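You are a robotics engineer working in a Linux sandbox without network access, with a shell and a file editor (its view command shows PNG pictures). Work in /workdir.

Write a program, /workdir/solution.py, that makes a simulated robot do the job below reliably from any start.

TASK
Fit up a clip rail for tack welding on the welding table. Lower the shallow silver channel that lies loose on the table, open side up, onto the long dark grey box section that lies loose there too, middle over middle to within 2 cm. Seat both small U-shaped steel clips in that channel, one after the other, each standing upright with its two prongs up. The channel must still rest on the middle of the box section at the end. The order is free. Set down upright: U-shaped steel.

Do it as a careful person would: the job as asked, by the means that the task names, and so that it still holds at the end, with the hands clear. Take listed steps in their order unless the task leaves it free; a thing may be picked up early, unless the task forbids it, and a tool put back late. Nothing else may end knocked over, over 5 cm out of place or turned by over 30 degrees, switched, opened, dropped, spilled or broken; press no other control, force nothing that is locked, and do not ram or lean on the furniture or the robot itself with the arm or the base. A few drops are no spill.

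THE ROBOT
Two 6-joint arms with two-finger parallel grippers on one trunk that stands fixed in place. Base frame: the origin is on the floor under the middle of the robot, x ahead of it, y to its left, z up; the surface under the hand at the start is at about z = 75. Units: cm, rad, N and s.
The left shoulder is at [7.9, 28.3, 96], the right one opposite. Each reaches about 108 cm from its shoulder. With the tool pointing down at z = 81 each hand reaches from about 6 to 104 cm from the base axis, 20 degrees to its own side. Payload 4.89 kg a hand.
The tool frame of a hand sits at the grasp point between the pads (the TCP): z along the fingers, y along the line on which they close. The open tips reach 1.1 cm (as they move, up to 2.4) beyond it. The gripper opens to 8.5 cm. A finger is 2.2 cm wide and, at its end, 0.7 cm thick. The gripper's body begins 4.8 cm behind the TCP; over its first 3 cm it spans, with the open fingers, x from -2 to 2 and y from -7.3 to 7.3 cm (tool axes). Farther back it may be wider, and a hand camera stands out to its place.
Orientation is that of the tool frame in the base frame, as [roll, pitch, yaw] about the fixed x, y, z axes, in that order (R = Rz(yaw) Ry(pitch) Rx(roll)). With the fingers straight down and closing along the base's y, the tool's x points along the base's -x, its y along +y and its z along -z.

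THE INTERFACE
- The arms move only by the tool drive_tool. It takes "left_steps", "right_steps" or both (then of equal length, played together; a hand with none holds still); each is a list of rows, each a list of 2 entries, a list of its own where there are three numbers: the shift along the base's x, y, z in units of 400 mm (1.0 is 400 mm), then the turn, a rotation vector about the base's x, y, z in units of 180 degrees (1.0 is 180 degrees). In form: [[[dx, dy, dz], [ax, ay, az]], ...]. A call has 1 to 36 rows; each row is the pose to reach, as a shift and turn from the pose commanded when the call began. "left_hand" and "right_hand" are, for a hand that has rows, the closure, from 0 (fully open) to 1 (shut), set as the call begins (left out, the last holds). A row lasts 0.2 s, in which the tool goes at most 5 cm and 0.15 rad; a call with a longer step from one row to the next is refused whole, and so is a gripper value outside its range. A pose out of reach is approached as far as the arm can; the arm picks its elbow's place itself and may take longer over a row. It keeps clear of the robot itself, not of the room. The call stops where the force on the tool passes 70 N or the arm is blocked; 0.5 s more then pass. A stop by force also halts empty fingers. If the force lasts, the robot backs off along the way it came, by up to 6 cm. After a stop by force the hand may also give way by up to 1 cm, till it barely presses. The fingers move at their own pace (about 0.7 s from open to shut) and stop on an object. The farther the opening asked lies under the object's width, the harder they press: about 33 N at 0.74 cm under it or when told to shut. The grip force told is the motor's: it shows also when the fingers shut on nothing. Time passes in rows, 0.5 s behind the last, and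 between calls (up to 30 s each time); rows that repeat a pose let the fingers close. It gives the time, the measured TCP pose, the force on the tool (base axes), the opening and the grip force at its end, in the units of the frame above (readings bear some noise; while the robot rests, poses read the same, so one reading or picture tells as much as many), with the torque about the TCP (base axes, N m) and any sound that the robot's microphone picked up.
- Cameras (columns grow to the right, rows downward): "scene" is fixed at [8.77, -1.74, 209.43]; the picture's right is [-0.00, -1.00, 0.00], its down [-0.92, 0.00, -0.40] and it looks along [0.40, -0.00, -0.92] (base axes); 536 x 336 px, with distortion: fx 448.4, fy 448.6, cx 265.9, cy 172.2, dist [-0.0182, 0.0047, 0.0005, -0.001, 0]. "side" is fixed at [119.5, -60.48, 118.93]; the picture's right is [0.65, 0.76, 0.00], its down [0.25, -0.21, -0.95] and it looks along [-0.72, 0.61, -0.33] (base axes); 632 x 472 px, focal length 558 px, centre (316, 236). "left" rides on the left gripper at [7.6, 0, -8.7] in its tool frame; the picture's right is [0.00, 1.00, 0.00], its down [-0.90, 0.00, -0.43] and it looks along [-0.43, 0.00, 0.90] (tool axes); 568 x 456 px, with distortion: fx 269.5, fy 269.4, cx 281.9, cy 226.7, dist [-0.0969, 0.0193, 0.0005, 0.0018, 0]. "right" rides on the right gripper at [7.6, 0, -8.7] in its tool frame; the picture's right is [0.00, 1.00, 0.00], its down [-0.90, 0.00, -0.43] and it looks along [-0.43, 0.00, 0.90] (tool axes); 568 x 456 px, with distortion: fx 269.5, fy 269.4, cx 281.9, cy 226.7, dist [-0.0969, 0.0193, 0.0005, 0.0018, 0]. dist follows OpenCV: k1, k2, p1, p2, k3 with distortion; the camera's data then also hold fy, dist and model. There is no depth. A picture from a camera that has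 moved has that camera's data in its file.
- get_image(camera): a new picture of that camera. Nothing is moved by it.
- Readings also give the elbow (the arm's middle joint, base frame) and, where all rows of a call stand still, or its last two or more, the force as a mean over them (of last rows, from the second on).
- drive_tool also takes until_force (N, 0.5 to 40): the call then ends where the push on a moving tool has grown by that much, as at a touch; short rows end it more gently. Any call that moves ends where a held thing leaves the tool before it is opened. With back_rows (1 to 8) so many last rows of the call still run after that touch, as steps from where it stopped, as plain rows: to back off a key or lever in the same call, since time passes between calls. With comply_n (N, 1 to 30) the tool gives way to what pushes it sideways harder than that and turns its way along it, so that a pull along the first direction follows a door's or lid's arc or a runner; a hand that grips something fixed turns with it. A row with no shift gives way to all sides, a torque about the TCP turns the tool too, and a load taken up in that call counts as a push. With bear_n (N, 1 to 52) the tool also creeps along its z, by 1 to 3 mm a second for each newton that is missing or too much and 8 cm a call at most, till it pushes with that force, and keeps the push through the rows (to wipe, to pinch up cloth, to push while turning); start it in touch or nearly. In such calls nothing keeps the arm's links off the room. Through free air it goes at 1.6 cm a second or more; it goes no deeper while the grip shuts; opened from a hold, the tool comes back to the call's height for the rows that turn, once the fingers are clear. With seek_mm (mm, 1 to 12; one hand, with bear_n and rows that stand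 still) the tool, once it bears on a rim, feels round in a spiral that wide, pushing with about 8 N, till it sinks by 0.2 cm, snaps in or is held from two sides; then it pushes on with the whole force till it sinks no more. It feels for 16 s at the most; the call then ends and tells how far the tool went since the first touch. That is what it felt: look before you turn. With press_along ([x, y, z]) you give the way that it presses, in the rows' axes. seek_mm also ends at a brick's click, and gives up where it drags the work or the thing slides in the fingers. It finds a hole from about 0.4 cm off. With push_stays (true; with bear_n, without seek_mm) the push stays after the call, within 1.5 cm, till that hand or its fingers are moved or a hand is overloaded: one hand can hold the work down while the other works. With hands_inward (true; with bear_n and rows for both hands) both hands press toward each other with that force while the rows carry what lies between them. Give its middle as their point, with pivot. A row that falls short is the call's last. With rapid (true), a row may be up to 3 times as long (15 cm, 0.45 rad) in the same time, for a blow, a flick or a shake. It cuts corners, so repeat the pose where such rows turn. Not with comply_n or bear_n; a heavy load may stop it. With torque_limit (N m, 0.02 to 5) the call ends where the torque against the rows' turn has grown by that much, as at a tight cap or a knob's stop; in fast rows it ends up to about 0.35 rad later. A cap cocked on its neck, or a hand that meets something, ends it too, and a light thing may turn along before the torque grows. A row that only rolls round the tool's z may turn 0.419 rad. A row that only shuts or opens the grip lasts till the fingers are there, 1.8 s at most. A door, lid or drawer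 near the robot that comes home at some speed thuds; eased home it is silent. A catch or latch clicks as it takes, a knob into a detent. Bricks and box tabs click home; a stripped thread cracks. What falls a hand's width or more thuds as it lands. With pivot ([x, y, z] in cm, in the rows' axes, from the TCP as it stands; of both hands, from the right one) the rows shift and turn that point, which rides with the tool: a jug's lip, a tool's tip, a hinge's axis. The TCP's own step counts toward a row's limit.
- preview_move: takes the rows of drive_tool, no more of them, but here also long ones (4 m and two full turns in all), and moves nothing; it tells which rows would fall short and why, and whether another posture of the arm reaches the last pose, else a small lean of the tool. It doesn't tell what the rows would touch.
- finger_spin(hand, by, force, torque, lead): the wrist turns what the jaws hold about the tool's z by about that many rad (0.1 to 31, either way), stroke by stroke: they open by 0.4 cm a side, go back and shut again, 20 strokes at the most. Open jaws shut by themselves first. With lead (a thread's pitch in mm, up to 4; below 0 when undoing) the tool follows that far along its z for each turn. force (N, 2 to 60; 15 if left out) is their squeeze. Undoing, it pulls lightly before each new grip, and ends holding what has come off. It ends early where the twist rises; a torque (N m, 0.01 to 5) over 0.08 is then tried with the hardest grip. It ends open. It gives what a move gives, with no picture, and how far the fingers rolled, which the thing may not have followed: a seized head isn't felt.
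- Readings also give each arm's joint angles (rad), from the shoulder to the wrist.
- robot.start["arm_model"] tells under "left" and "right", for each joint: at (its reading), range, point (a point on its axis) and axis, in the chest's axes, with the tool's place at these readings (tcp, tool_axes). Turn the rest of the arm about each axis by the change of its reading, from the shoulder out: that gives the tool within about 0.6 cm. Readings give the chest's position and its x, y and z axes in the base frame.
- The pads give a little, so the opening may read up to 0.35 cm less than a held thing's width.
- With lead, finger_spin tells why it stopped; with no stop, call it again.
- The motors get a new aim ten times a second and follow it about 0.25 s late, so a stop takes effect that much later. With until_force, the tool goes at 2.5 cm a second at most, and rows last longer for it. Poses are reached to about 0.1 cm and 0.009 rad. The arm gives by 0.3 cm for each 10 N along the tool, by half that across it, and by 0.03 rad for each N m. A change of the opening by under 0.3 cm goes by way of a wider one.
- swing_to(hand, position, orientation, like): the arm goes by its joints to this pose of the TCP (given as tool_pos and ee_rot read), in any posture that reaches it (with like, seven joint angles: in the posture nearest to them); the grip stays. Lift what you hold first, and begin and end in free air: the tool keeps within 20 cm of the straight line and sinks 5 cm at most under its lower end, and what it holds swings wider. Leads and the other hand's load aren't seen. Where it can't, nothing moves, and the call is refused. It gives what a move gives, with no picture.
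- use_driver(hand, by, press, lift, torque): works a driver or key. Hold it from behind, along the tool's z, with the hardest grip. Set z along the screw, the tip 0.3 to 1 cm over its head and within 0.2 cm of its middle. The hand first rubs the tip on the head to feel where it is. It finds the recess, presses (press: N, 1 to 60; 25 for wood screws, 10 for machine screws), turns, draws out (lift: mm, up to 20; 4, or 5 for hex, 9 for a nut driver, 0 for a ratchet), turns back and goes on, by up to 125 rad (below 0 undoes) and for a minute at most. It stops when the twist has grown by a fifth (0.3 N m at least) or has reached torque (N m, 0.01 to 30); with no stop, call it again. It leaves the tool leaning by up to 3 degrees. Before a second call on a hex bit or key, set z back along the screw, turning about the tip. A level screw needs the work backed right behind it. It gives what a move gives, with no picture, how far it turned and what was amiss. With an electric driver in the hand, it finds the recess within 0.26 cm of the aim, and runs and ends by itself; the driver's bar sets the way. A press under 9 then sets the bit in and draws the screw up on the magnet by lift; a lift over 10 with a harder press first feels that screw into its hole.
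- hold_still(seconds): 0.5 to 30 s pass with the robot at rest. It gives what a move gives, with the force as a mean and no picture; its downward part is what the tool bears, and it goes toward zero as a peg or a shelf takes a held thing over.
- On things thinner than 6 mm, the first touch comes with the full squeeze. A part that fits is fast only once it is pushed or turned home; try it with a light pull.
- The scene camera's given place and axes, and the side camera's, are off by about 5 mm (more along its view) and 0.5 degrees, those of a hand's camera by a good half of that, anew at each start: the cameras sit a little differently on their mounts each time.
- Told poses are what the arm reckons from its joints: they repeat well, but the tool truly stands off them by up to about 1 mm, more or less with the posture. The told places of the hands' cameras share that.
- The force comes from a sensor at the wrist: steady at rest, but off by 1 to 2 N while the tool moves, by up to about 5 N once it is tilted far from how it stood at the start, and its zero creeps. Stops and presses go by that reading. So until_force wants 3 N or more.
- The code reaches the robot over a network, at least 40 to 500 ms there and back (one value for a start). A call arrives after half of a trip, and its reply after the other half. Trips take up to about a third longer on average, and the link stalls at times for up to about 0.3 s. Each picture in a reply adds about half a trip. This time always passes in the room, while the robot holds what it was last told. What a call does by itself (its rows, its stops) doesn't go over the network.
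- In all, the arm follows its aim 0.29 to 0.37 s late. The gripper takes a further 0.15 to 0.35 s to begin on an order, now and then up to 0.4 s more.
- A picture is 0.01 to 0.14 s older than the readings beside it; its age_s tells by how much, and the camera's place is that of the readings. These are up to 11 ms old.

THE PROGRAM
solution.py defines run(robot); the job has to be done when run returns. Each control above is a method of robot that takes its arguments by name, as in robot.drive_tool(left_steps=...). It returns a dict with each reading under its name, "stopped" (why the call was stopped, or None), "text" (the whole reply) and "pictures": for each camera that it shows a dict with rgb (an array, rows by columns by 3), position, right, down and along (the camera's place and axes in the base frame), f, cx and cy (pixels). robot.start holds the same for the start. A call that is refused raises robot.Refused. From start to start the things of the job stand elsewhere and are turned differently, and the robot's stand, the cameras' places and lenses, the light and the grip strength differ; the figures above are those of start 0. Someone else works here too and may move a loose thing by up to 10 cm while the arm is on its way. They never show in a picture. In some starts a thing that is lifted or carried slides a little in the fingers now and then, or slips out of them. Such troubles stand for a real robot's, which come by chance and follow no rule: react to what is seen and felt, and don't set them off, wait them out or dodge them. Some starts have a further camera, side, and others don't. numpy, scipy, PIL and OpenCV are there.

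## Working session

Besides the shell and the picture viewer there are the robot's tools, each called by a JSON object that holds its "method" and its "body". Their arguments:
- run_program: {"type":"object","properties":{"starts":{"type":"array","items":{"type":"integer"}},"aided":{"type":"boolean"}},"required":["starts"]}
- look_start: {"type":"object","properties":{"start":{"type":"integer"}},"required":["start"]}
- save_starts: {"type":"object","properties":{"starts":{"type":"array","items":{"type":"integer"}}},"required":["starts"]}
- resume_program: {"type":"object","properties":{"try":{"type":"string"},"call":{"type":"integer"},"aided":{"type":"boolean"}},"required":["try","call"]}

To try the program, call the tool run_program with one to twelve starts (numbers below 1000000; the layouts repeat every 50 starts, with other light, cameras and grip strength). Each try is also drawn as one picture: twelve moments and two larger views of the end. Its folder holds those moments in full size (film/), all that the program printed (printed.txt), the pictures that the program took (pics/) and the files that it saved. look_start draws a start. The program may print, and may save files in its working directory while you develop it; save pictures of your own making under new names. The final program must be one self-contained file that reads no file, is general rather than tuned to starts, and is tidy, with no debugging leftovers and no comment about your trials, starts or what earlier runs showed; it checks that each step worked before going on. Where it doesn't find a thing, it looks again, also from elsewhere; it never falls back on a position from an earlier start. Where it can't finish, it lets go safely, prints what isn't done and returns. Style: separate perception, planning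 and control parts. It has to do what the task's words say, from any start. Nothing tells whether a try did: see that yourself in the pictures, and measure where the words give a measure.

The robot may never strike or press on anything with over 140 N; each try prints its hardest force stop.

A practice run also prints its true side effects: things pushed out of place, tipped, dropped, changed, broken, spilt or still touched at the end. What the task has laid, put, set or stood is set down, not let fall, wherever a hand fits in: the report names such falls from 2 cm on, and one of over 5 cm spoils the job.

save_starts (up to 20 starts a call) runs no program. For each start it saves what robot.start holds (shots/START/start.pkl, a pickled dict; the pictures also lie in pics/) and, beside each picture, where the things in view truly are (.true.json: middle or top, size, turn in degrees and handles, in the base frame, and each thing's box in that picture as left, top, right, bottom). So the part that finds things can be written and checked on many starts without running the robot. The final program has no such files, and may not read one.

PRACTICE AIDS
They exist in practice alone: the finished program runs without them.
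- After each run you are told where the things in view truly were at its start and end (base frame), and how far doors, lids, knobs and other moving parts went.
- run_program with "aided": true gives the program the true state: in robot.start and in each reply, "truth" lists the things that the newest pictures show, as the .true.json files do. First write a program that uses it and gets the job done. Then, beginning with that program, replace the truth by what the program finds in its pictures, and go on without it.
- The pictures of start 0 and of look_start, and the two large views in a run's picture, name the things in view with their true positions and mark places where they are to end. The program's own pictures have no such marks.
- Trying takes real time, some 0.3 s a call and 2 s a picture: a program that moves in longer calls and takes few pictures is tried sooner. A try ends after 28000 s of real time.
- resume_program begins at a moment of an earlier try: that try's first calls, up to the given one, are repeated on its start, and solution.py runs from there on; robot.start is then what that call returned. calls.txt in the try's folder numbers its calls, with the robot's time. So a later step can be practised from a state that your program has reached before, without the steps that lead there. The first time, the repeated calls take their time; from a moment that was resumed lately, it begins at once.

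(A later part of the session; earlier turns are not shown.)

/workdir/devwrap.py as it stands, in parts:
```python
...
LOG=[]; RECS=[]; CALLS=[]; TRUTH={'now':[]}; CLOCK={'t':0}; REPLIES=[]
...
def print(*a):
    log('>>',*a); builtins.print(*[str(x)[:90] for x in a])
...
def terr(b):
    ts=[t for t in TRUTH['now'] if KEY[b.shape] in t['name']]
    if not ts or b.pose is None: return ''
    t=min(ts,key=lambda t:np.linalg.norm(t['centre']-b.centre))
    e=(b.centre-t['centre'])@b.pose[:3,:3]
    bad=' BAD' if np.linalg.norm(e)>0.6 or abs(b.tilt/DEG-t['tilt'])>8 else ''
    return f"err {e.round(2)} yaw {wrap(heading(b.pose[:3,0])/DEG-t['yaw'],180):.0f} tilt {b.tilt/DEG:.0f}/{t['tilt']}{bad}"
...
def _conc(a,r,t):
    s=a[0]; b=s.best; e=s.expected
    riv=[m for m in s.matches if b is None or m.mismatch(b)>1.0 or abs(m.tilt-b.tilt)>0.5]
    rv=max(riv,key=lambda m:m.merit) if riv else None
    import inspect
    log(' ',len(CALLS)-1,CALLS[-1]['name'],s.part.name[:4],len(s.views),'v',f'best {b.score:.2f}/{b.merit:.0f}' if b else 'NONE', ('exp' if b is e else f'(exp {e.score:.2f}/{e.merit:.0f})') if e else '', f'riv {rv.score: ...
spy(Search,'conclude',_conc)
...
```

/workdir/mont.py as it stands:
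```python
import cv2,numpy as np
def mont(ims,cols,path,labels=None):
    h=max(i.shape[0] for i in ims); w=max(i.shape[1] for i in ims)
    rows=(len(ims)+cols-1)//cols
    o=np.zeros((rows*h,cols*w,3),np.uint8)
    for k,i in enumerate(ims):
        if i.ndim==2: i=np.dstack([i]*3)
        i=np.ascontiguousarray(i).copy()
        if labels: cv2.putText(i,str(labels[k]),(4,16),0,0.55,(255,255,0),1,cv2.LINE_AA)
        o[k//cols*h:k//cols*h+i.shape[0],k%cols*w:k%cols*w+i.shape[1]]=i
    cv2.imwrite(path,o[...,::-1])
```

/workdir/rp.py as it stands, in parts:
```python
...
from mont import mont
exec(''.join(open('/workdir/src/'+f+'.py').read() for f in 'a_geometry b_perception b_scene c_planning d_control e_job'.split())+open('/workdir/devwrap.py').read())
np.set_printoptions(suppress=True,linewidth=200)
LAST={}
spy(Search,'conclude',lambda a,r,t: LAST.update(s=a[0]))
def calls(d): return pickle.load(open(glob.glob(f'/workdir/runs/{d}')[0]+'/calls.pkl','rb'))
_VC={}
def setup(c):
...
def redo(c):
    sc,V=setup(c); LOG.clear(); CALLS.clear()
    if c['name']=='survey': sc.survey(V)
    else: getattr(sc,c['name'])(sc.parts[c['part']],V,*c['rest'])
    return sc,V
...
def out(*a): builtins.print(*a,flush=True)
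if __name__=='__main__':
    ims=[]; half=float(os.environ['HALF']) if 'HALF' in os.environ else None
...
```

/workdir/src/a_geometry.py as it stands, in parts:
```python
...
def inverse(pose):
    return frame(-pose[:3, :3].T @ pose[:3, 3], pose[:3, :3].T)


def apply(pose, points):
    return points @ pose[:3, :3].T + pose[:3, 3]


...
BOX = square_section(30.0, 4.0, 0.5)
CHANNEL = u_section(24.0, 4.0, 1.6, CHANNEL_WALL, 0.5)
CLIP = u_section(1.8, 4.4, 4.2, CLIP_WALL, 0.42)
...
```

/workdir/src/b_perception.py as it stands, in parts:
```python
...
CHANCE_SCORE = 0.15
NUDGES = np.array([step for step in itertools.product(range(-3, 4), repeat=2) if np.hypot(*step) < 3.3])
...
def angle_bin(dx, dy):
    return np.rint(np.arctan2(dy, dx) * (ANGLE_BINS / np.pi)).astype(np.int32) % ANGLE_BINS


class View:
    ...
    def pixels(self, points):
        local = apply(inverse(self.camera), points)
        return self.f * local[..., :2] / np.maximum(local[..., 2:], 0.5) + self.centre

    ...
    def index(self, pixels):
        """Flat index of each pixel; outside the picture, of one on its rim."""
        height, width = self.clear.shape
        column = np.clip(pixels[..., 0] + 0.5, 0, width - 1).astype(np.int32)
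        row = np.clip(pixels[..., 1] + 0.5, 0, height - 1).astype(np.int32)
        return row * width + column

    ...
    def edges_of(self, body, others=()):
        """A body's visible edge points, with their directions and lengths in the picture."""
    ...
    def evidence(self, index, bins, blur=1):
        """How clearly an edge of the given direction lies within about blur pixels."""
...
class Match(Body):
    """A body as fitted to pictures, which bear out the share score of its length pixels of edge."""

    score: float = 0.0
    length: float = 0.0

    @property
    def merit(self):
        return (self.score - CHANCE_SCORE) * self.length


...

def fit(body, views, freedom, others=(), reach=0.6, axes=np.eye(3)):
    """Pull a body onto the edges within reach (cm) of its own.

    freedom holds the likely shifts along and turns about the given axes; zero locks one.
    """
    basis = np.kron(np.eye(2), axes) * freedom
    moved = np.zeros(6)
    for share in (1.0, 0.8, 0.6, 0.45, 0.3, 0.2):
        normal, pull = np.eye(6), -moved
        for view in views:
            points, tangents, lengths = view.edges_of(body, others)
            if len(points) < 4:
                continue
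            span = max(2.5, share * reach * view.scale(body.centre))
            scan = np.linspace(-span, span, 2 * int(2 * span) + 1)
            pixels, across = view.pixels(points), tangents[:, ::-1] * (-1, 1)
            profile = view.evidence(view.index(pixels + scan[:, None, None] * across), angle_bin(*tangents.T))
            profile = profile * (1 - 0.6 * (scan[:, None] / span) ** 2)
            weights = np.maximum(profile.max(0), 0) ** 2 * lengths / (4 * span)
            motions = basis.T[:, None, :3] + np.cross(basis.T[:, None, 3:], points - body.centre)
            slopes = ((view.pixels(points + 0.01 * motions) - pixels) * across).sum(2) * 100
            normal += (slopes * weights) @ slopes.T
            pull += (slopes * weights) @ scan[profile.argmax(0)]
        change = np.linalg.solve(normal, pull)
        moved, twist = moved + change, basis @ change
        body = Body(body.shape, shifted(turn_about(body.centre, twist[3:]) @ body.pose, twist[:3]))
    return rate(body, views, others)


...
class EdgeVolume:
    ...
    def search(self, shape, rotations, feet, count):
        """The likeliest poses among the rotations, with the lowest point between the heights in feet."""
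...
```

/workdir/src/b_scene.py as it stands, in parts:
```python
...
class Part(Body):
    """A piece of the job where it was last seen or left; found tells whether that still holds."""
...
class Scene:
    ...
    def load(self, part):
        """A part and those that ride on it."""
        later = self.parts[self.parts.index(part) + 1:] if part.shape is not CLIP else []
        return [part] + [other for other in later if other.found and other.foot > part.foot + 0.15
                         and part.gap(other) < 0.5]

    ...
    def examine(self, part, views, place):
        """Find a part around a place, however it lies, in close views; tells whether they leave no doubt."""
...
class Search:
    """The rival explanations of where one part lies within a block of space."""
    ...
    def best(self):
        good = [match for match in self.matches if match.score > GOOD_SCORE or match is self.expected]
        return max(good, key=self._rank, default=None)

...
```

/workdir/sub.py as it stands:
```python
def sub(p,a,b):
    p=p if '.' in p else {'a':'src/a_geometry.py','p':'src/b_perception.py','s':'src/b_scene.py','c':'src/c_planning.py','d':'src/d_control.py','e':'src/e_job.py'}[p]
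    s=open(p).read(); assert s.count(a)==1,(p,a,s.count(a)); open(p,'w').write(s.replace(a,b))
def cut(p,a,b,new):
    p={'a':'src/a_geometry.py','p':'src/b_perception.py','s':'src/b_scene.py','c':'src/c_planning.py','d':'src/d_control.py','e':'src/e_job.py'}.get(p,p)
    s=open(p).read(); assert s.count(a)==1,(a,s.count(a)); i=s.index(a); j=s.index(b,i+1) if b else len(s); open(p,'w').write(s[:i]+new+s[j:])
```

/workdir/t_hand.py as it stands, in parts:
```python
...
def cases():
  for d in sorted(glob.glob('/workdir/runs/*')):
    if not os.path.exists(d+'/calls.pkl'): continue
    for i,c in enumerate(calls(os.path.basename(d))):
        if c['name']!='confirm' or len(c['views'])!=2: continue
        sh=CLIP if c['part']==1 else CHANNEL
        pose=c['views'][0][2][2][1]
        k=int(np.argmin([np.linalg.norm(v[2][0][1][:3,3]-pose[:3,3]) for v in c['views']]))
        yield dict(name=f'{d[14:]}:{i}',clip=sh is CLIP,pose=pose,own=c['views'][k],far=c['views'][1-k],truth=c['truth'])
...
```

```bash
cd /workdir; ls runs | tail -3; for d in $(ls runs | tail -2); do echo == $d; grep -E "survey|MOVE|>>|RESULT|BAD|NONE|STOP|set_down|Error" runs/$d/log.txt | cut -c1-160 | head -36; done
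```

```text
016_start8
017_start6
018_start29
== 017_start6
 380.1   0 survey box  6 v best 0.41/1107  riv 0.31/696 err [0.09 0.06 0.  ] yaw -0 tilt 0/0
 380.1   0 survey chan 6 v NONE  riv 0.12/-100 
 380.1   0 survey clip 6 v best 0.26/185  riv 0.25/94 err [-0.09  0.07 -0.1 ] yaw -0 tilt 0/90 BAD
 380.1   0 survey clip 6 v best 0.25/94  riv 0.23/84 err [ 9.61 -9.99 -0.1 ] yaw 3 tilt 0/90 BAD
 401.3   1 examine chan 3 v best 0.26/350  riv 0.40/356 err [-21.25  -0.   -34.88] yaw -28 tilt 90/90 BAD
 421.9   2 examine chan 5 v best 0.19/258 exp riv 0.40/356 err [-21.29  -0.   -34.88] yaw -28 tilt 90/90 BAD
 421.9 MOVE channel right spot w 1.6 cost 3.8 from [ 45.8 -23.3  77. ] to [ 54. -18.  77.] up [0. 1. 1.] ang [ 0.  0. 90.] [  0. -45.  90.] 0.3s
 439.3   3 confirm chan 1 v best 0.38/224 exp riv 0.39/311 err [-21.52  -0.   -35.21] yaw -28 tilt 90/90 BAD
 441.7   4 confirm chan 1 v best 0.35/268 exp riv 0.33/361 err [-20.68  -0.   -35.4 ] yaw -28 tilt 90/90 BAD
 443.9 >> Looking again: the channel is not where it was.
 453.1   5 examine chan 3 v best 0.37/549 (exp 0.21/163) riv 0.36/538 err [-24.44 -37.08   1.2 ] yaw -28 tilt 180/90 BAD
 453.1 MOVE clip right spot w 4.4 cost 0.0 from [71.8 -6.3 77.1] to [68.  -8.  77.1] up [0. 0. 1.] ang [ 0. -0. 25.] [ 0. -0. 25.] 0.7s
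 465.0   6 confirm clip 1 v best 0.25/40 exp riv 0.15/-0 err [ 0.06  0.09 -0.1 ] yaw -0 tilt 0/90 BAD
 467.2   7 confirm clip 1 v best 0.26/70 exp riv 0.16/6 err [ 0.05  0.11 -0.1 ] yaw 1 tilt 0/90 BAD
 476.3 >> Looking again: the fingers did not get hold of the clip.
 486.5 MOVE clip left spot w 1.8 cost 2.3 from [70.2 -3.  77.2] to [66.  -2.  77.2] up [ 0. -1.  0.] ang [  0.  -0. -70.] [  0.  -0. -70.] 0.6s
 519.2   set_down True dz -0.02 err [ 0.02  0.   -0.22] yaw 0 tilt 90/90
 520.8 MOVE clip right spot w 4.4 cost 0.0 from [ 85.  -10.7  77.1] to [ 72.  -14.   77.1] up [0. 0. 1.] ang [ 0. -0. 28.] [ 0. -0. 28.] 0.4s
 528.3   12 confirm clip 1 v NONE (exp 0.12/-11) riv 0.23/34 err [ -2.38 -14.55   1.  ] yaw -0 tilt 0/95 BAD
 528.3 >> Looking again: the clip is not where it was.
 538.3   14 examine clip 3 v NONE (exp 0.09/-67) riv 0.23/81 err [ -2.38 -14.55   1.  ] yaw -0 tilt 0/95 BAD
 555.8   15 examine clip 3 v best 0.26/81 (exp 0.13/-13) riv 0.25/81 err [ -3.12  -1.1  -14.34] yaw 2 tilt 90/95 BAD
 576.4   16 examine clip 5 v best 0.20/92 exp riv 0.23/133 err [ -2.98  -1.1  -14.41] yaw 2 tilt 90/95 BAD
 576.4 MOVE clip right spot w 1.8 cost 2.3 from [ 85.1 -10.6  77.2] to [ 72.  -14.   77.2] up [-0. -1. -0.] ang [  0.   0. -60.] [  0.   0. -60.] 0.4s
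 588.7   17 confirm clip 1 v best 0.27/48 exp riv 0.25/50 err [ -2.4   -1.1  -14.49] yaw 1 tilt 90/95 BAD
 591.0   18 confirm clip 1 v best 0.25/66 exp riv 0.28/81 err [ -2.14  -1.1  -14.43] yaw 0 tilt 90/95 BAD
 601.7 >> Looking again: the clip slipped out of the fingers.
 611.6 MOVE clip left spot w 4.4 cost 0.0 from [82.1  3.9 75.9] to [70.  18.  75.9] up [ 1. -0.  0.] ang [-0.  0. 32.] [-0.  0. 32.] 0.3s
 649.7   set_down True dz 0.21 err [ 0.   -0.03  0.14] yaw 67 tilt 90/90
 651.3 >> Looking again: there is no safe way to move the channel as it seems to lie.
 665.6   23 examine chan 3 v best 0.24/235 exp riv 0.24/230 err [-26.98 -37.54   1.3 ] yaw -25 tilt 180/55 BAD
 665.6 >> Looking again: there is no safe way to move the channel as it seems to lie.
 665.6 >> Not done: the channel does not rest on the middle of the box section; a clip is not seated in the channel; a clip is not seated in the channel.
 665.6 RESULT FAIL [0.6 3.8 0.1] [-23.8  -0.7  -1.2] 90 [ -7.7 -12.6   0.1] 90
== 018_start29
 356.2   0 survey box  6 v best 0.39/751  riv 0.30/513 err [-0.05 -0.08  0.  ] yaw -0 tilt 0/0
 356.2   0 survey chan 6 v NONE  riv 0.15/8 
 356.2   0 survey clip 6 v best 0.26/53  riv 0.21/36 err [51.33 20.72 -4.3 ] yaw 80 tilt 0/0 BAD
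 356.2   0 survey clip 6 v NONE  riv 0.21/36 
 378.3   1 examine chan 3 v NONE  riv 0.25/238 
 400.4   2 examine chan 5 v NONE  riv 0.21/245 
 426.3   3 examine chan 3 v best 0.26/263  riv 0.27/244 err [ 13.41 -44.54   4.  ] yaw 17 tilt 180/0 BAD
 448.5   4 examine chan 5 v best 0.17/99 exp riv 0.18/134 err [ 13.41 -44.53   4.  ] yaw 17 tilt 180/0 BAD
 474.3   5 examine clip 3 v best 0.32/105  riv 0.27/63 err [ 34.7   1.3 -30.9] yaw 57 tilt 90/90 BAD
 474.3 >> Looking again: there is no safe way to move the channel as it seems to lie.
 495.5   6 examine chan 3 v best 0.23/216 exp riv 0.24/233 err [ 19.99 -45.47   4.  ] yaw 17 tilt 180/0 BAD
 495.5 >> Looking again: there is no safe way to move the channel as it seems to lie.
 495.5 >> Not done: the channel does not rest on the middle of the box section; a clip is not seated in the channel; a clip is not seated in the channel.
 495.5 RESULT FAIL [-0.2 -0.1  2.8] [  1.2 -10.1  -3.9] 90 [-4.4 -0.1  1.6] 0
```

```bash
cd /workdir && export OMP_NUM_THREADS=1 && cat > t_neg.py <<'E'
import multiprocessing as mp
from rp import *
def feats(m,views,others):
    F=[]
    for v in views:
        pts,tan,ln=v.edges_of(m,others)
        loc=apply(inverse(m.pose),pts); idx=np.linalg.norm(loc[:,None]-m.shape.points,axis=2).argmin(1) if len(pts) else np.zeros(0,int)
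        ev=v.evidence(v.index(v.pixels(pts)+NUDGES[:,None]),angle_bin(*tan.T)); k=(ev@ln).argmax()
        px=v.pixels(pts)+NUDGES[k]; ac=tan[:,::-1]*(-1,1)
        wide=v.evidence(v.index(px+np.array([-2,-1,0,1,2.])[:,None,None]*ac),angle_bin(*tan.T)).max(0) if len(pts) else np.zeros(0)
        F.append((idx.astype(np.int16),ln.astype(np.float16),ev[k].astype(np.float16),wide.astype(np.float16)))
    return F
NM={BOX:'box',CHANNEL:'chan',CLIP:'clip'}
def job(d):
    R=[]; seen=set()
    for i,c in enumerate(calls(d)):
        if c['name']!='examine': continue
        sc,V=setup(c); p=sc.parts[c['part']]; CALLS.clear()
        if p.shape is not BOX:
            sc.examine(p,V,*c['rest']); s=LAST['s']
            if s.best: R.append(dict(n=f'{d}:{i}',sh=NM[p.shape],ok='BAD' not in terr(s.best),real=True,e=terr(s.best),score=s.best.score,merit=s.best.merit,pose=s.best.pose,F=feats(s.best,s.views,s.others)))
        if c['t'] in seen or d[:3] in('017','018') or not all(q.found for q in sc.parts) or (c['part']==0 and i%3): continue
        seen.add(c['t'])
        for sh in (CHANNEL,CLIP):
            g=Part(sh,None,'ghost'); sc.parts.append(g); CALLS.clear(); sc.examine(g,V,*c['rest']); sc.parts.pop(); s=LAST['s']
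            for m in sorted([m for m in s.matches if m.score>0.21],key=s._rank)[-3:]:
                R.append(dict(n=f'{d}:{i}',sh=NM[sh],ok=False,real=False,e='',score=m.score,merit=m.merit,pose=m.pose,F=feats(m,s.views,s.others)))
    return R,len(seen)
if __name__=='__main__':
    ds=[os.path.basename(d) for d in sorted(glob.glob('/workdir/runs/*')) if os.path.exists(d+'/calls.pkl') and '015_start29' not in d and '008' not in d]
    with mp.Pool(2,maxtasksperchild=1) as P: R=P.map(job,ds,1)
    out('ghost scenes',sum(r[1] for r in R)); pickle.dump(sum((r[0] for r in R),[]),open('v/neg.pkl','wb'))
E
time python3 t_neg.py
```

```text
Still running in the background as job /tmp/bash_jobs.1000/1fa82198f96d (pid 4812).
```

```bash
cd /workdir && export OMP_NUM_THREADS=1 && cat /tmp/bash_jobs.1000/1fa82198f96d/stdout && cat > t_neg2.py <<'E'
from rp import *
R=pickle.load(open('v/neg.pkl','rb')); SH={'chan':CHANNEL,'clip':CLIP}
def F(r,k=2):
    sh=SH[r['sh']]; ax=abs(sh.steps).argmax(1)
    vi=np.concatenate([np.full(len(f[0]),i) for i,f in enumerate(r['F'])]); idx,ln,ev=(np.concatenate([f[j] for f in r['F']]).astype(float if j else int) for j in (0,1,k))
    g=lambda m,p=15:(ev[m]@ln[m])/(ln[m].sum()+p)
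    P=sh.points[idx]; a=ax[idx]
    axs=[g(a==j) for j in range(3)]; vs=sorted(g(vi==j) for j in range(len(r['F'])) if ln[vi==j].sum()>60) or [0]
    d=dict(score=r['score'],merit=r['merit'],all=g(a>=0,40),minax=min(axs),midax=sorted(axs)[1],weak2=g(a!=np.argmax([ev[a==j]@ln[a==j] for j in range(3)])),second=vs[-2] if len(vs)>1 else 0,medview=np.median(vs))
    L=sh.size.argmax(); d['half']=min(g((P[:,L]>0)&(a!=L)),g((P[:,L]<0)&(a!=L))); d['ends']=g(a!=L)
    return d
if __name__=='__main__':
  for sh in SH:
    pos=[r for r in R if r['sh']==sh and r['ok']]; neg=[r for r in R if r['sh']==sh and not r['ok']]
    out(sh,len(pos),len(neg),'scenes with false>0.25',len({r['n'] for r in neg if r['score']>0.25 and not r['real']}))
    for k in (2,3):
      for key in F(pos[0]):
        if k==3 and key in('score','merit'): continue
        p=np.array([F(r,k)[key] for r in pos]); n=np.array([F(r,k)[key] for r in neg]); t=np.percentile(p,1)
        out(f'  {k} {key:8s} pos',np.percentile(p,[0,1,5,50]).round(2),'neg',np.percentile(n,[50,95,99,100]).round(2),f'pass {np.mean(n>t):.3f}')
E
python3 t_neg2.py
```

```text
ghost scenes 184
chan 131 153 scenes with false>0.25 39
  2 score    pos [0.3  0.32 0.35 0.44] neg [0.26 0.34 0.39 0.41] pass 0.118
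  2 merit    pos [ 350.43  739.68  839.12 1472.12] neg [126.75 687.68 710.94 713.67] pass 0.000
  2 all      pos [0.3  0.32 0.35 0.44] neg [0.26 0.34 0.39 0.41] pass 0.118
  2 minax    pos [0.1  0.13 0.16 0.3 ] neg [0.   0.18 0.24 0.25] pass 0.163
  2 midax    pos [0.23 0.28 0.31 0.42] neg [0.08 0.3  0.41 0.41] pass 0.059
  2 weak2    pos [0.2  0.23 0.29 0.45] neg [0.04 0.4  0.57 0.57] pass 0.098
  2 second   pos [0.   0.29 0.34 0.44] neg [0.19 0.35 0.4  0.42] pass 0.137
  2 medview  pos [0.29 0.3  0.35 0.44] neg [0.23 0.35 0.4  0.42] pass 0.203
  2 half     pos [0.07 0.08 0.15 0.37] neg [0.   0.05 0.1  0.12] pass 0.026
  2 ends     pos [0.2  0.23 0.29 0.45] neg [0.04 0.4  0.57 0.57] pass 0.105
  3 all      pos [0.44 0.5  0.52 0.57] neg [0.32 0.45 0.46 0.46] pass 0.000
  3 minax    pos [0.18 0.2  0.25 0.41] neg [0.02 0.26 0.32 0.34] pass 0.131
  3 midax    pos [0.39 0.4  0.44 0.56] neg [0.16 0.41 0.43 0.45] pass 0.065
  3 weak2    pos [0.37 0.37 0.43 0.58] neg [0.08 0.44 0.57 0.57] pass 0.085
  3 second   pos [0.   0.45 0.51 0.56] neg [0.27 0.43 0.45 0.46] pass 0.013
  3 medview  pos [0.44 0.48 0.52 0.56] neg [0.31 0.44 0.45 0.46] pass 0.000
  3 half     pos [0.13 0.18 0.29 0.52] neg [0.01 0.12 0.16 0.18] pass 0.007
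  3 ends     pos [0.37 0.37 0.43 0.58] neg [0.08 0.44 0.57 0.57] pass 0.085
clip 144 94 scenes with false>0.25 19
  2 score    pos [0.24 0.25 0.27 0.34] neg [0.25 0.32 0.44 0.51] pass 0.511
  2 merit    pos [116.92 120.   130.13 238.92] neg [ 92.66 155.96 162.79 168.  ] pass 0.170
  2 all      pos [0.24 0.25 0.27 0.34] neg [0.25 0.32 0.44 0.51] pass 0.511
  2 minax    pos [-0.03 -0.02  0.01  0.25] neg [0.05 0.18 0.2  0.2 ] pass 0.968
  2 midax    pos [0.19 0.21 0.24 0.33] neg [0.23 0.35 0.58 0.59] pass 0.617
  2 weak2    pos [0.16 0.19 0.23 0.31] neg [0.15 0.32 0.38 0.39] pass 0.383
  2 second   pos [0.22 0.23 0.26 0.34] neg [0.18 0.3  0.34 0.34] pass 0.255
  2 medview  pos [0.22 0.23 0.26 0.34] neg [0.27 0.34 0.46 0.55] pass 0.766
  2 half     pos [0.15 0.18 0.21 0.29] neg [0.15 0.3  0.38 0.46] pass 0.351
  2 ends     pos [0.25 0.26 0.28 0.34] neg [0.23 0.33 0.43 0.51] pass 0.404
  3 all      pos [0.37 0.38 0.4  0.48] neg [0.32 0.46 0.48 0.54] pass 0.213
  3 minax    pos [-0.02 -0.01  0.07  0.37] neg [0.08 0.27 0.29 0.29] pass 0.989
  3 midax    pos [0.35 0.37 0.39 0.47] neg [0.33 0.44 0.59 0.61] pass 0.149
  3 weak2    pos [0.25 0.33 0.35 0.44] neg [0.22 0.49 0.51 0.51] pass 0.170
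  3 second   pos [0.33 0.35 0.38 0.49] neg [0.24 0.44 0.47 0.47] pass 0.277
  3 medview  pos [0.33 0.35 0.38 0.49] neg [0.36 0.47 0.5  0.58] pass 0.532
  3 half     pos [0.29 0.3  0.37 0.43] neg [0.21 0.44 0.46 0.5 ] pass 0.191
  3 ends     pos [0.38 0.4  0.43 0.5 ] neg [0.31 0.46 0.49 0.54] pass 0.213
```

```bash
cd /workdir && export OMP_NUM_THREADS=1 && python3 - <<'E'
from t_neg2 import *
def W(r,p):
    ln=np.concatenate([f[1] for f in r['F']]).astype(float); ev=np.concatenate([f[3] for f in r['F']]).astype(float); return ev@ln/(ln.sum()+p),ln.sum()
for sh in SH:
    pos=[r for r in R if r['sh']==sh and r['ok']]; neg=[r for r in R if r['sh']==sh and not r['ok']]
    for pr in (40,150,300,600):
        p=np.array([W(r,pr)[0] for r in pos]); n=np.array([W(r,pr)[0] for r in neg])
        out(sh,pr,np.sort(p)[:8].round(2),np.sort(n)[-14:].round(2))
    for r in sorted(neg,key=lambda r:-W(r,300)[0])[:10]: out('  neg',r['n'],np.round(W(r,300),2),round(r['score'],2),len(r['F']),r['pose'][:3,3].round(1),r['pose'][2,:3].round(1),r['e'][:40])
    for r in sorted(pos,key=lambda r:W(r,300)[0])[:5]: out('  pos',r['n'],np.round(W(r,300),2),round(r['score'],2),len(r['F']),r['pose'][:3,3].round(1),r['pose'][2,:3].round(1))
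E
```

```text
chan 40 [0.44 0.5  0.5  0.51 0.51 0.51 0.52 0.52] [0.44 0.44 0.44 0.44 0.44 0.45 0.45 0.45 0.45 0.45 0.46 0.46 0.46 0.46]
chan 150 [0.43 0.49 0.49 0.5  0.5  0.5  0.51 0.51] [0.42 0.43 0.43 0.43 0.43 0.43 0.43 0.43 0.44 0.44 0.44 0.44 0.44 0.45]
chan 300 [0.42 0.46 0.47 0.48 0.49 0.49 0.49 0.49] [0.41 0.41 0.41 0.41 0.41 0.42 0.42 0.42 0.42 0.42 0.42 0.42 0.43 0.43]
chan 600 [0.4  0.43 0.44 0.45 0.45 0.46 0.47 0.47] [0.38 0.38 0.38 0.38 0.38 0.39 0.39 0.39 0.39 0.39 0.39 0.39 0.39 0.4 ]
  neg 010_start7:8 [   0.43 3551.34] 0.35 3 [40.8  3.5 77. ] [-0. -1. -0.] 
  neg 010_start7:8 [   0.43 3475.92] 0.35 3 [40.8  6.  77. ] [-0. -1. -0.] 
  neg 010_start7:8 [   0.42 3476.02] 0.35 3 [40.8  6.  77. ] [ 0. -1. -0.] 
  neg 014_start25:5 [   0.42 3142.34] 0.31 3 [46.   9.1 77. ] [-0. -1. -0.] 
  neg 010_start7:30 [   0.42 3972.94] 0.32 3 [40.7  2.9 77. ] [-0.  1. -0.] 
  neg 014_start25:9 [   0.42 3335.72] 0.3 3 [45.8  5.5 78.3] [ 0. -1. -0.] 
  neg 014_start25:9 [   0.42 3321.99] 0.3 3 [45.8  5.4 78.3] [ 0. -1. -0.] 
  neg 010_start7:36 [   0.42 3532.85] 0.35 3 [40.8  4.2 77. ] [ 0. -1.  0.] 
  neg 010_start7:30 [   0.42 3991.22] 0.33 3 [40.7  3.1 77. ] [ 0.  1. -0.] 
  neg 010_start7:36 [   0.41 3767.98] 0.33 3 [40.8  6.7 77. ] [-0.  1. -0.] 
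  pos 012_start16:14 [   0.42 4910.63] 0.3 3 [58.4 -3.  75.8] [-0.  0.  1.]
  pos 015_start6:3 [   0.46 3126.49] 0.4 2 [89.6  5.4 75.8] [-0. -0.  1.]
  pos 012_start16:6 [   0.47 4917.69] 0.32 3 [58.6 -3.3 75.8] [-0.  0.  1.]
  pos 012_start18:3 [   0.48 3940.24] 0.35 3 [70.6  8.1 75.8] [-0. -0.  1.]
  pos 012_start18:17 [   0.49 4868.04] 0.33 3 [61.5 10.6 75.8] [ 0. -0.  1.]
clip 40 [0.37 0.37 0.38 0.39 0.39 0.39 0.39 0.4 ] [0.4  0.42 0.42 0.43 0.43 0.43 0.45 0.45 0.46 0.46 0.46 0.46 0.48 0.54]
clip 150 [0.34 0.34 0.35 0.35 0.36 0.36 0.36 0.37] [0.34 0.35 0.35 0.35 0.35 0.37 0.37 0.37 0.39 0.39 0.39 0.39 0.4  0.44]
clip 300 [0.31 0.31 0.32 0.32 0.32 0.32 0.32 0.33] [0.29 0.3  0.31 0.31 0.31 0.31 0.31 0.31 0.32 0.33 0.33 0.33 0.34 0.35]
clip 600 [0.26 0.26 0.26 0.27 0.27 0.27 0.27 0.27] [0.23 0.23 0.23 0.23 0.24 0.25 0.25 0.25 0.25 0.25 0.25 0.25 0.25 0.27]
  neg 015_start6:3 [  0.35 427.22] 0.51 2 [74.9 -7.4 78.9] [-0.6  0.8  0.2] 
  neg 018_start29:5 [  0.34 572.63] 0.32 3 [ 39.7 -29.7  77.2] [0. 1. 0.] err [ 34.7   1.3 -30.9] yaw 57 tilt 90/9
  neg 012_start17:7 [  0.33 595.29] 0.31 3 [ 84.3 -20.3  77.1] [ 0. -0.  1.] 
  neg 012_start17:7 [  0.33 608.36] 0.3 3 [ 84.4 -20.2  77.1] [0. 0. 1.] 
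  neg 012_start17:7 [  0.33 608.36] 0.3 3 [ 84.4 -20.2  77.1] [-0.  0.  1.] 
  neg 015_start6:3 [  0.32 524.61] 0.43 2 [74.9 -7.5 78.8] [-0.6 -0.8 -0.2] 
  neg 017_start6:15 [  0.31 706.64] 0.26 3 [ 84.9 -10.7  77.2] [-0. -1. -0.] err [ -3.12  -1.1  -14.34] yaw 2 tilt 90
  neg 017_start6:16 [   0.31 1681.88] 0.2 5 [ 85.1 -10.6  77.2] [-0. -1. -0.] err [ -2.98  -1.1  -14.41] yaw 2 tilt 90
  neg 010_start7:36 [  0.31 946.71] 0.29 3 [40.8 15.9 77.2] [ 0. -1. -0.] 
  neg 010_start7:36 [  0.31 981.92] 0.28 3 [40.8 16.  77.2] [-0. -1. -0.] 
  pos 014_start27:30 [   0.31 1260.4 ] 0.27 3 [ 82.6 -21.8  81.4] [-0. -0.  1.]
  pos 014_start21:24 [   0.31 1238.88] 0.25 3 [57.4  2.1 81.4] [0. 0. 1.]
  pos 010_start2:32 [   0.32 1121.61] 0.25 3 [74.5 13.9 80.8] [0.9 0.  0.5]
  pos 015_start28:25 [   0.32 1249.56] 0.25 3 [ 70.3 -10.9  81.4] [-0. -0.  1.]
  pos 014_start27:24 [   0.32 1259.81] 0.29 3 [ 82.6 -21.8  81.4] [-0. -0.  1.]
```

```bash
cd /workdir && export OMP_NUM_THREADS=1 && python3 - <<'E'
from sub import *
cut('p','''    """A body as fitted to pictures, which bear''','''def fit(''','''    """A body as fitted to pictures that show length pixels of its edges.

    The score tells how exactly these lie on edges of the pictures, which ranks rival poses.
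    The coverage tells how many have such an edge close by, which tells a part from a look-alike.
    """

    length: float = 0.0
    score: float = 0.0
    coverage: float = 0.0

    @property
    def merit(self):
        return (self.score - CHANCE_SCORE) * self.length


def rate(body, views, others=()):
    length, exact, close = 40.0, 0.0, 0.0
    for view in views:
        points, tangents, lengths = view.edges_of(body, others)
        pixels, bins = view.pixels(points) + NUDGES[:, None], angle_bin(*tangents.T)
        supports = view.evidence(view.index(pixels), bins) @ lengths
        beside = pixels[supports.argmax()] + np.arange(-2, 3)[:, None, None] * tangents[:, ::-1] * (-1, 1)
        length += lengths.sum()
        exact += supports.max()
        close += view.evidence(view.index(beside), bins).max(0) @ lengths
    return Match(body.shape, body.pose, length, exact / length, close / (length + 90 * min(len(views), 3)))


''')
sub('devwrap.py',"f'best {b.score:.2f}/{b.merit:.0f}'","f'best {b.score:.2f}/{b.merit:.0f} c{b.coverage:.2f}'")
sub('devwrap.py',"f'(exp {e.score:.2f}/{e.merit:.0f})'","f'(exp {e.score:.2f}/{e.merit:.0f} c{e.coverage:.2f})'")
E
cat > st.py <<'E'
import sys,re,collections,numpy as np
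S=collections.defaultdict(list); N=collections.defaultdict(list)
for f in sys.argv[1:]:
  for l in open(f):
    m=re.search(r'(survey|confirm|examine) (\w+) +(\d) v best ([\d.]+)/(-?\d+) c([\d.]+)',l)
    if m and 'BAD' not in l: S[m[1],m[2],min(int(m[3]),4)].append(float(m[6]))
    e=re.search(r'\(exp \S+ c([\d.]+)',l)
    if m and e and 'BAD' not in l: N[m[1],m[2],min(int(m[3]),4)].append(float(e[1]))
for k,v in sorted(S.items()): print(*k,len(v),np.sort(v)[:6],np.percentile(v,[10,50]).round(2),'| wrong exp',np.sort(N[k])[-8:])
E
cat > t_cov.py <<'E'
import multiprocessing as mp
from rp import *
Search.is_as_expected=lambda s: s.best is not None and 'BAD' not in terr(s.best)
def job(d):
    L=[]
    for i,c in enumerate(calls(d)[:45]):
        redo(c); L+=[f'{d}:{i} {l[11:]}' for l in LOG]
    return L
if __name__=='__main__':
    ds=[os.path.basename(d) for d in sorted(glob.glob('/workdir/runs/*')) if os.path.exists(d+'/calls.pkl') and '008' not in d]
    with mp.Pool(2,maxtasksperchild=1) as P: R=sum(P.map(job,ds,1),[])
    open('v/r2.txt','w').write('\n'.join(R)+'\n')
E
time python3 t_cov.py; python3 st.py v/r2.txt
```

```text
multiprocessing.pool.RemoteTraceback: 
"""
Traceback (most recent call last):
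  File "/workdir/t_cov.py", line 7, in job
    redo(c); L+=[f'{d}:{i} {l[11:]}' for l in LOG]
    ~~~~^^^
  File "/workdir/rp.py", line 23, in redo
    else: getattr(sc,c['name'])(sc.parts[c['part']],V,*c['rest'])
          ~~~~~~~~~~~~~~~~~~~~~^^^^^^^^^^^^^^^^^^^^^^^^^^^^^^^^^^
  File "<string>", line 1576, in g
TypeError: Scene.confirm() takes 3 positional arguments but 4 were given
"""

The above exception was the direct cause of the following exception:

Traceback (most recent call last):
  File "/workdir/t_cov.py", line 11, in <module>
    with mp.Pool(2,maxtasksperchild=1) as P: R=sum(P.map(job,ds,1),[])
                                                   ~~~~~^^^^^^^^^^
TypeError: Scene.confirm() takes 3 positional arguments but 4 were given

real	9m9.897s
user	16m57.940s
sys	0m25.950s
Traceback (most recent call last):
  File "/workdir/st.py", line 4, in <module>
    for l in open(f):
             ~~~~^^^
FileNotFoundError: [Errno 2] No such file or directory: 'v/r2.txt'
```

```bash
cd /workdir && export OMP_NUM_THREADS=1 && sed -i "s/else: getattr(sc,c\['name'\])(sc.parts\[c\['part'\]\],V,\*c\['rest'\])/else: getattr(sc,c['name'])(sc.parts[c['part']],V,*(c['rest'] if c['name']=='examine' else ()))/" rp.py && grep -n "getattr(sc" rp.py && time python3 t_cov.py; python3 st.py v/r2.txt
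```

```text
23:    else: getattr(sc,c['name'])(sc.parts[c['part']],V,*(c['rest'] if c['name']=='examine' else ()))
Still running in the background as job /tmp/bash_jobs.1000/5f04b314c171 (pid 5677).
```

```bash
J=/tmp/bash_jobs.1000/5f04b314c171; for i in $(seq 110); do [ -f $J/rc ] && break; sleep 5; done; cat $J/stdout $J/stderr | tail -30
```

```text
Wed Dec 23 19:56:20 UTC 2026
23:    else: getattr(sc,c['name'])(sc.parts[c['part']],V,*(c['rest'] if c['name']=='examine' else ()))
confirm box 2 30 [0.22 0.25 0.26 0.26 0.26 0.26] [0.26 0.33] | wrong exp [0.09 0.31]
confirm chan 1 138 [0.41 0.46 0.46 0.47 0.47 0.47] [0.49 0.57] | wrong exp [0.02 0.05 0.18 0.24 0.32]
confirm chan 2 49 [0.41 0.43 0.49 0.5  0.5  0.5 ] [0.5  0.54] | wrong exp []
confirm clip 1 208 [0.26 0.26 0.28 0.3  0.3  0.33] [0.39 0.45] | wrong exp [0.02 0.44 0.46]
examine box 3 103 [0.28 0.3  0.3  0.3  0.3  0.3 ] [0.33 0.44] | wrong exp [0.36 0.4 ]
examine box 4 1 [0.25] [0.25 0.25] | wrong exp []
examine chan 1 1 [0.58] [0.58 0.58] | wrong exp []
examine chan 2 4 [0.47 0.52 0.53 0.54] [0.48 0.52] | wrong exp [0.07 0.15 0.21]
examine chan 3 130 [0.42 0.47 0.48 0.48 0.49 0.49] [0.51 0.54] | wrong exp [0.12 0.12 0.13 0.13 0.16 0.24 0.25 0.28]
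examine chan 4 1 [0.49] [0.49 0.49] | wrong exp [0.06]
examine clip 3 147 [0.31 0.31 0.31 0.31 0.31 0.32] [0.34 0.39] | wrong exp [0.06 0.06 0.07 0.07 0.08 0.1  0.1  0.16]
examine clip 4 7 [0.38 0.38 0.4  0.43 0.43 0.45] [0.38 0.43] | wrong exp []
survey box 4 36 [0.32 0.32 0.38 0.39 0.4  0.42] [0.4  0.49] | wrong exp []
survey chan 4 34 [0.47 0.48 0.48 0.49 0.5  0.5 ] [0.49 0.56] | wrong exp []
survey clip 4 68 [0.3  0.3  0.3  0.31 0.31 0.32] [0.33 0.38] | wrong exp []

real	11m55.776s
user	23m0.794s
sys	0m28.410s
```

```bash
cd /workdir; grep -E "BAD|NONE" v/r2.txt | sed -E 's/ +/ /g; s/riv [^ ]+ //; s/err \[[^]]*\]//' | cut -c1-125
```

```text
009_start15:9 confirm box 2 v best 0.42/116 c0.32 exp  yaw -0 tilt 0/0 BAD
009_start20:2 confirm chan 1 v best 0.36/407 c0.50 (exp 0.01/-277 c0.03)  yaw 0 tilt 0/0 BAD
009_start4:2 confirm chan 1 v best 0.40/482 c0.56 (exp 0.00/-279 c0.02)  yaw 0 tilt 0/0 BAD
009_start4:3 confirm chan 1 v best 0.44/565 c0.55 exp  yaw 0 tilt 0/0 BAD
009_start4:4 confirm chan 1 v best 0.36/543 c0.49 exp  yaw 0 tilt 0/0 BAD
010_start10:20 confirm clip 1 v best 0.45/120 c0.46 exp  yaw 2 tilt 48/51 BAD
010_start2:22 confirm clip 1 v best 0.24/66 c0.44 exp  yaw -8 tilt 90/90 BAD
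010_start2:33 confirm clip 1 v best 0.26/33 c0.26 exp  yaw -0 tilt 62/65 BAD
010_start2:34 confirm clip 1 v best 0.26/42 c0.29 exp  yaw 0 tilt 62/65 BAD
010_start6:16 confirm clip 1 v NONE (exp 0.02/-88 c0.06)  yaw -79 tilt 90/90 BAD
010_start6:33 confirm chan 2 v NONE (exp 0.08/-177 c0.19)  yaw -3 tilt 0/90 BAD
010_start7:12 confirm clip 1 v best 0.30/44 c0.38 exp  yaw -4 tilt 55/58 BAD
010_start7:21 confirm clip 1 v best 0.23/29 c0.35 exp  yaw -2 tilt 55/58 BAD
012_start13:5 confirm chan 1 v best 0.46/597 c0.54 (exp 0.00/-275 c0.02)  yaw 0 tilt 0/0 BAD
012_start16:19 confirm box 2 v best 0.57/181 c0.43 exp  yaw -1 tilt 0/0 BAD
012_start17:4 confirm chan 1 v best 0.40/481 c0.52 exp  yaw -0 tilt 0/0 BAD
012_start17:5 confirm chan 1 v best 0.31/409 c0.44 exp  yaw -0 tilt 0/0 BAD
012_start17:6 examine chan 3 v best 0.28/240 c0.32 (exp 0.06/-559 c0.15)  yaw -0 tilt 180/0 BAD
012_start17:7 examine chan 3 v best 0.41/559 c0.40 exp  yaw -1 tilt 180/0 BAD
012_start18:18 confirm chan 1 v best 0.35/313 c0.52 exp  yaw -1 tilt 21/0 BAD
012_start18:19 confirm chan 1 v best 0.36/434 c0.46 exp  yaw -1 tilt 21/0 BAD
012_start18:24 confirm chan 1 v best 0.25/217 c0.43 exp  yaw -1 tilt 18/18 BAD
012_start18:25 confirm box 2 v best 0.44/113 c0.32 exp  yaw -1 tilt 0/0 BAD
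014_start21:3 confirm box 2 v best 0.40/108 c0.31 exp  yaw 0 tilt 0/0 BAD
014_start22:3 confirm box 2 v best 0.40/111 c0.30 exp  yaw -0 tilt 0/0 BAD
014_start27:5 confirm chan 1 v best 0.49/729 c0.57 (exp 0.01/-307 c0.02)  yaw -0 tilt 0/0 BAD
015_start28:7 confirm clip 1 v best 0.41/196 c0.37 (exp 0.32/101 c0.48)  yaw -22 tilt 0/0 BAD
015_start30:19 confirm clip 1 v best 0.31/92 c0.42 exp  yaw -1 tilt 58/63 BAD
015_start8:8 examine clip 3 v NONE (exp 0.01/-229 c0.02)  yaw -54 tilt 0/0 BAD
015_start8:9 examine clip 5 v NONE (exp 0.14/-9 c0.18)  yaw 71 tilt 91/0 BAD
015_start8:10 confirm clip 1 v best 0.33/69 c0.36 exp  yaw 67 tilt 87/0 BAD
015_start8:11 confirm clip 1 v NONE (exp 0.15/-2 c0.26)  yaw 67 tilt 87/0 BAD
015_start8:12 examine clip 3 v NONE (exp 0.11/-59 c0.19)  yaw 67 tilt 87/0 BAD
015_start8:13 examine clip 5 v best 0.18/53 c0.24 exp  yaw 59 tilt 102/0 BAD
015_start8:27 confirm clip 1 v NONE (exp 0.06/-35 c0.09)  yaw -42 tilt 102/0 BAD
017_start6:0 survey chan 6 v NONE 
017_start6:0 survey clip 6 v best 0.26/185 c0.29  yaw -0 tilt 0/90 BAD
017_start6:0 survey clip 6 v best 0.25/94 c0.26  yaw 3 tilt 0/90 BAD
017_start6:1 examine chan 3 v best 0.26/350 c0.32  yaw -28 tilt 90/90 BAD
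017_start6:2 examine chan 5 v best 0.19/258 c0.26 exp  yaw -28 tilt 90/90 BAD
017_start6:3 confirm chan 1 v best 0.38/224 c0.44 exp  yaw -28 tilt 90/90 BAD
017_start6:4 confirm chan 1 v best 0.35/268 c0.46 exp  yaw -28 tilt 90/90 BAD
017_start6:5 examine chan 3 v best 0.37/549 c0.36 (exp 0.21/163 c0.26)  yaw -28 tilt 180/90 BAD
017_start6:6 confirm clip 1 v best 0.25/40 c0.29 exp  yaw -0 tilt 0/90 BAD
017_start6:7 confirm clip 1 v best 0.26/70 c0.35 exp  yaw 1 tilt 0/90 BAD
017_start6:12 confirm clip 1 v NONE (exp 0.12/-11 c0.18)  yaw -0 tilt 0/95 BAD
017_start6:14 examine clip 3 v NONE (exp 0.09/-67 c0.13)  yaw -0 tilt 0/95 BAD
017_start6:15 examine clip 3 v best 0.26/81 c0.31 (exp 0.13/-13 c0.15)  yaw 2 tilt 90/95 BAD
017_start6:16 examine clip 5 v best 0.20/92 c0.31 exp  yaw 2 tilt 90/95 BAD
017_start6:17 confirm clip 1 v best 0.27/48 c0.39 exp  yaw 1 tilt 90/95 BAD
017_start6:18 confirm clip 1 v best 0.25/66 c0.27 exp  yaw 0 tilt 90/95 BAD
017_start6:23 examine chan 3 v best 0.24/235 c0.32 exp  yaw -25 tilt 180/55 BAD
018_start29:0 survey chan 6 v NONE 
018_start29:0 survey clip 6 v best 0.26/53 c0.23  yaw 80 tilt 0/0 BAD
018_start29:0 survey clip 6 v NONE 
018_start29:1 examine chan 3 v NONE 
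018_start29:2 examine chan 5 v NONE 
018_start29:3 examine chan 3 v best 0.26/263 c0.27  yaw 17 tilt 180/0 BAD
018_start29:4 examine chan 5 v best 0.17/99 c0.23 exp  yaw 17 tilt 180/0 BAD
018_start29:5 examine clip 3 v best 0.32/105 c0.33  yaw 57 tilt 90/90 BAD
018_start29:6 examine chan 3 v best 0.23/216 c0.26 exp  yaw 17 tilt 180/0 BAD
```

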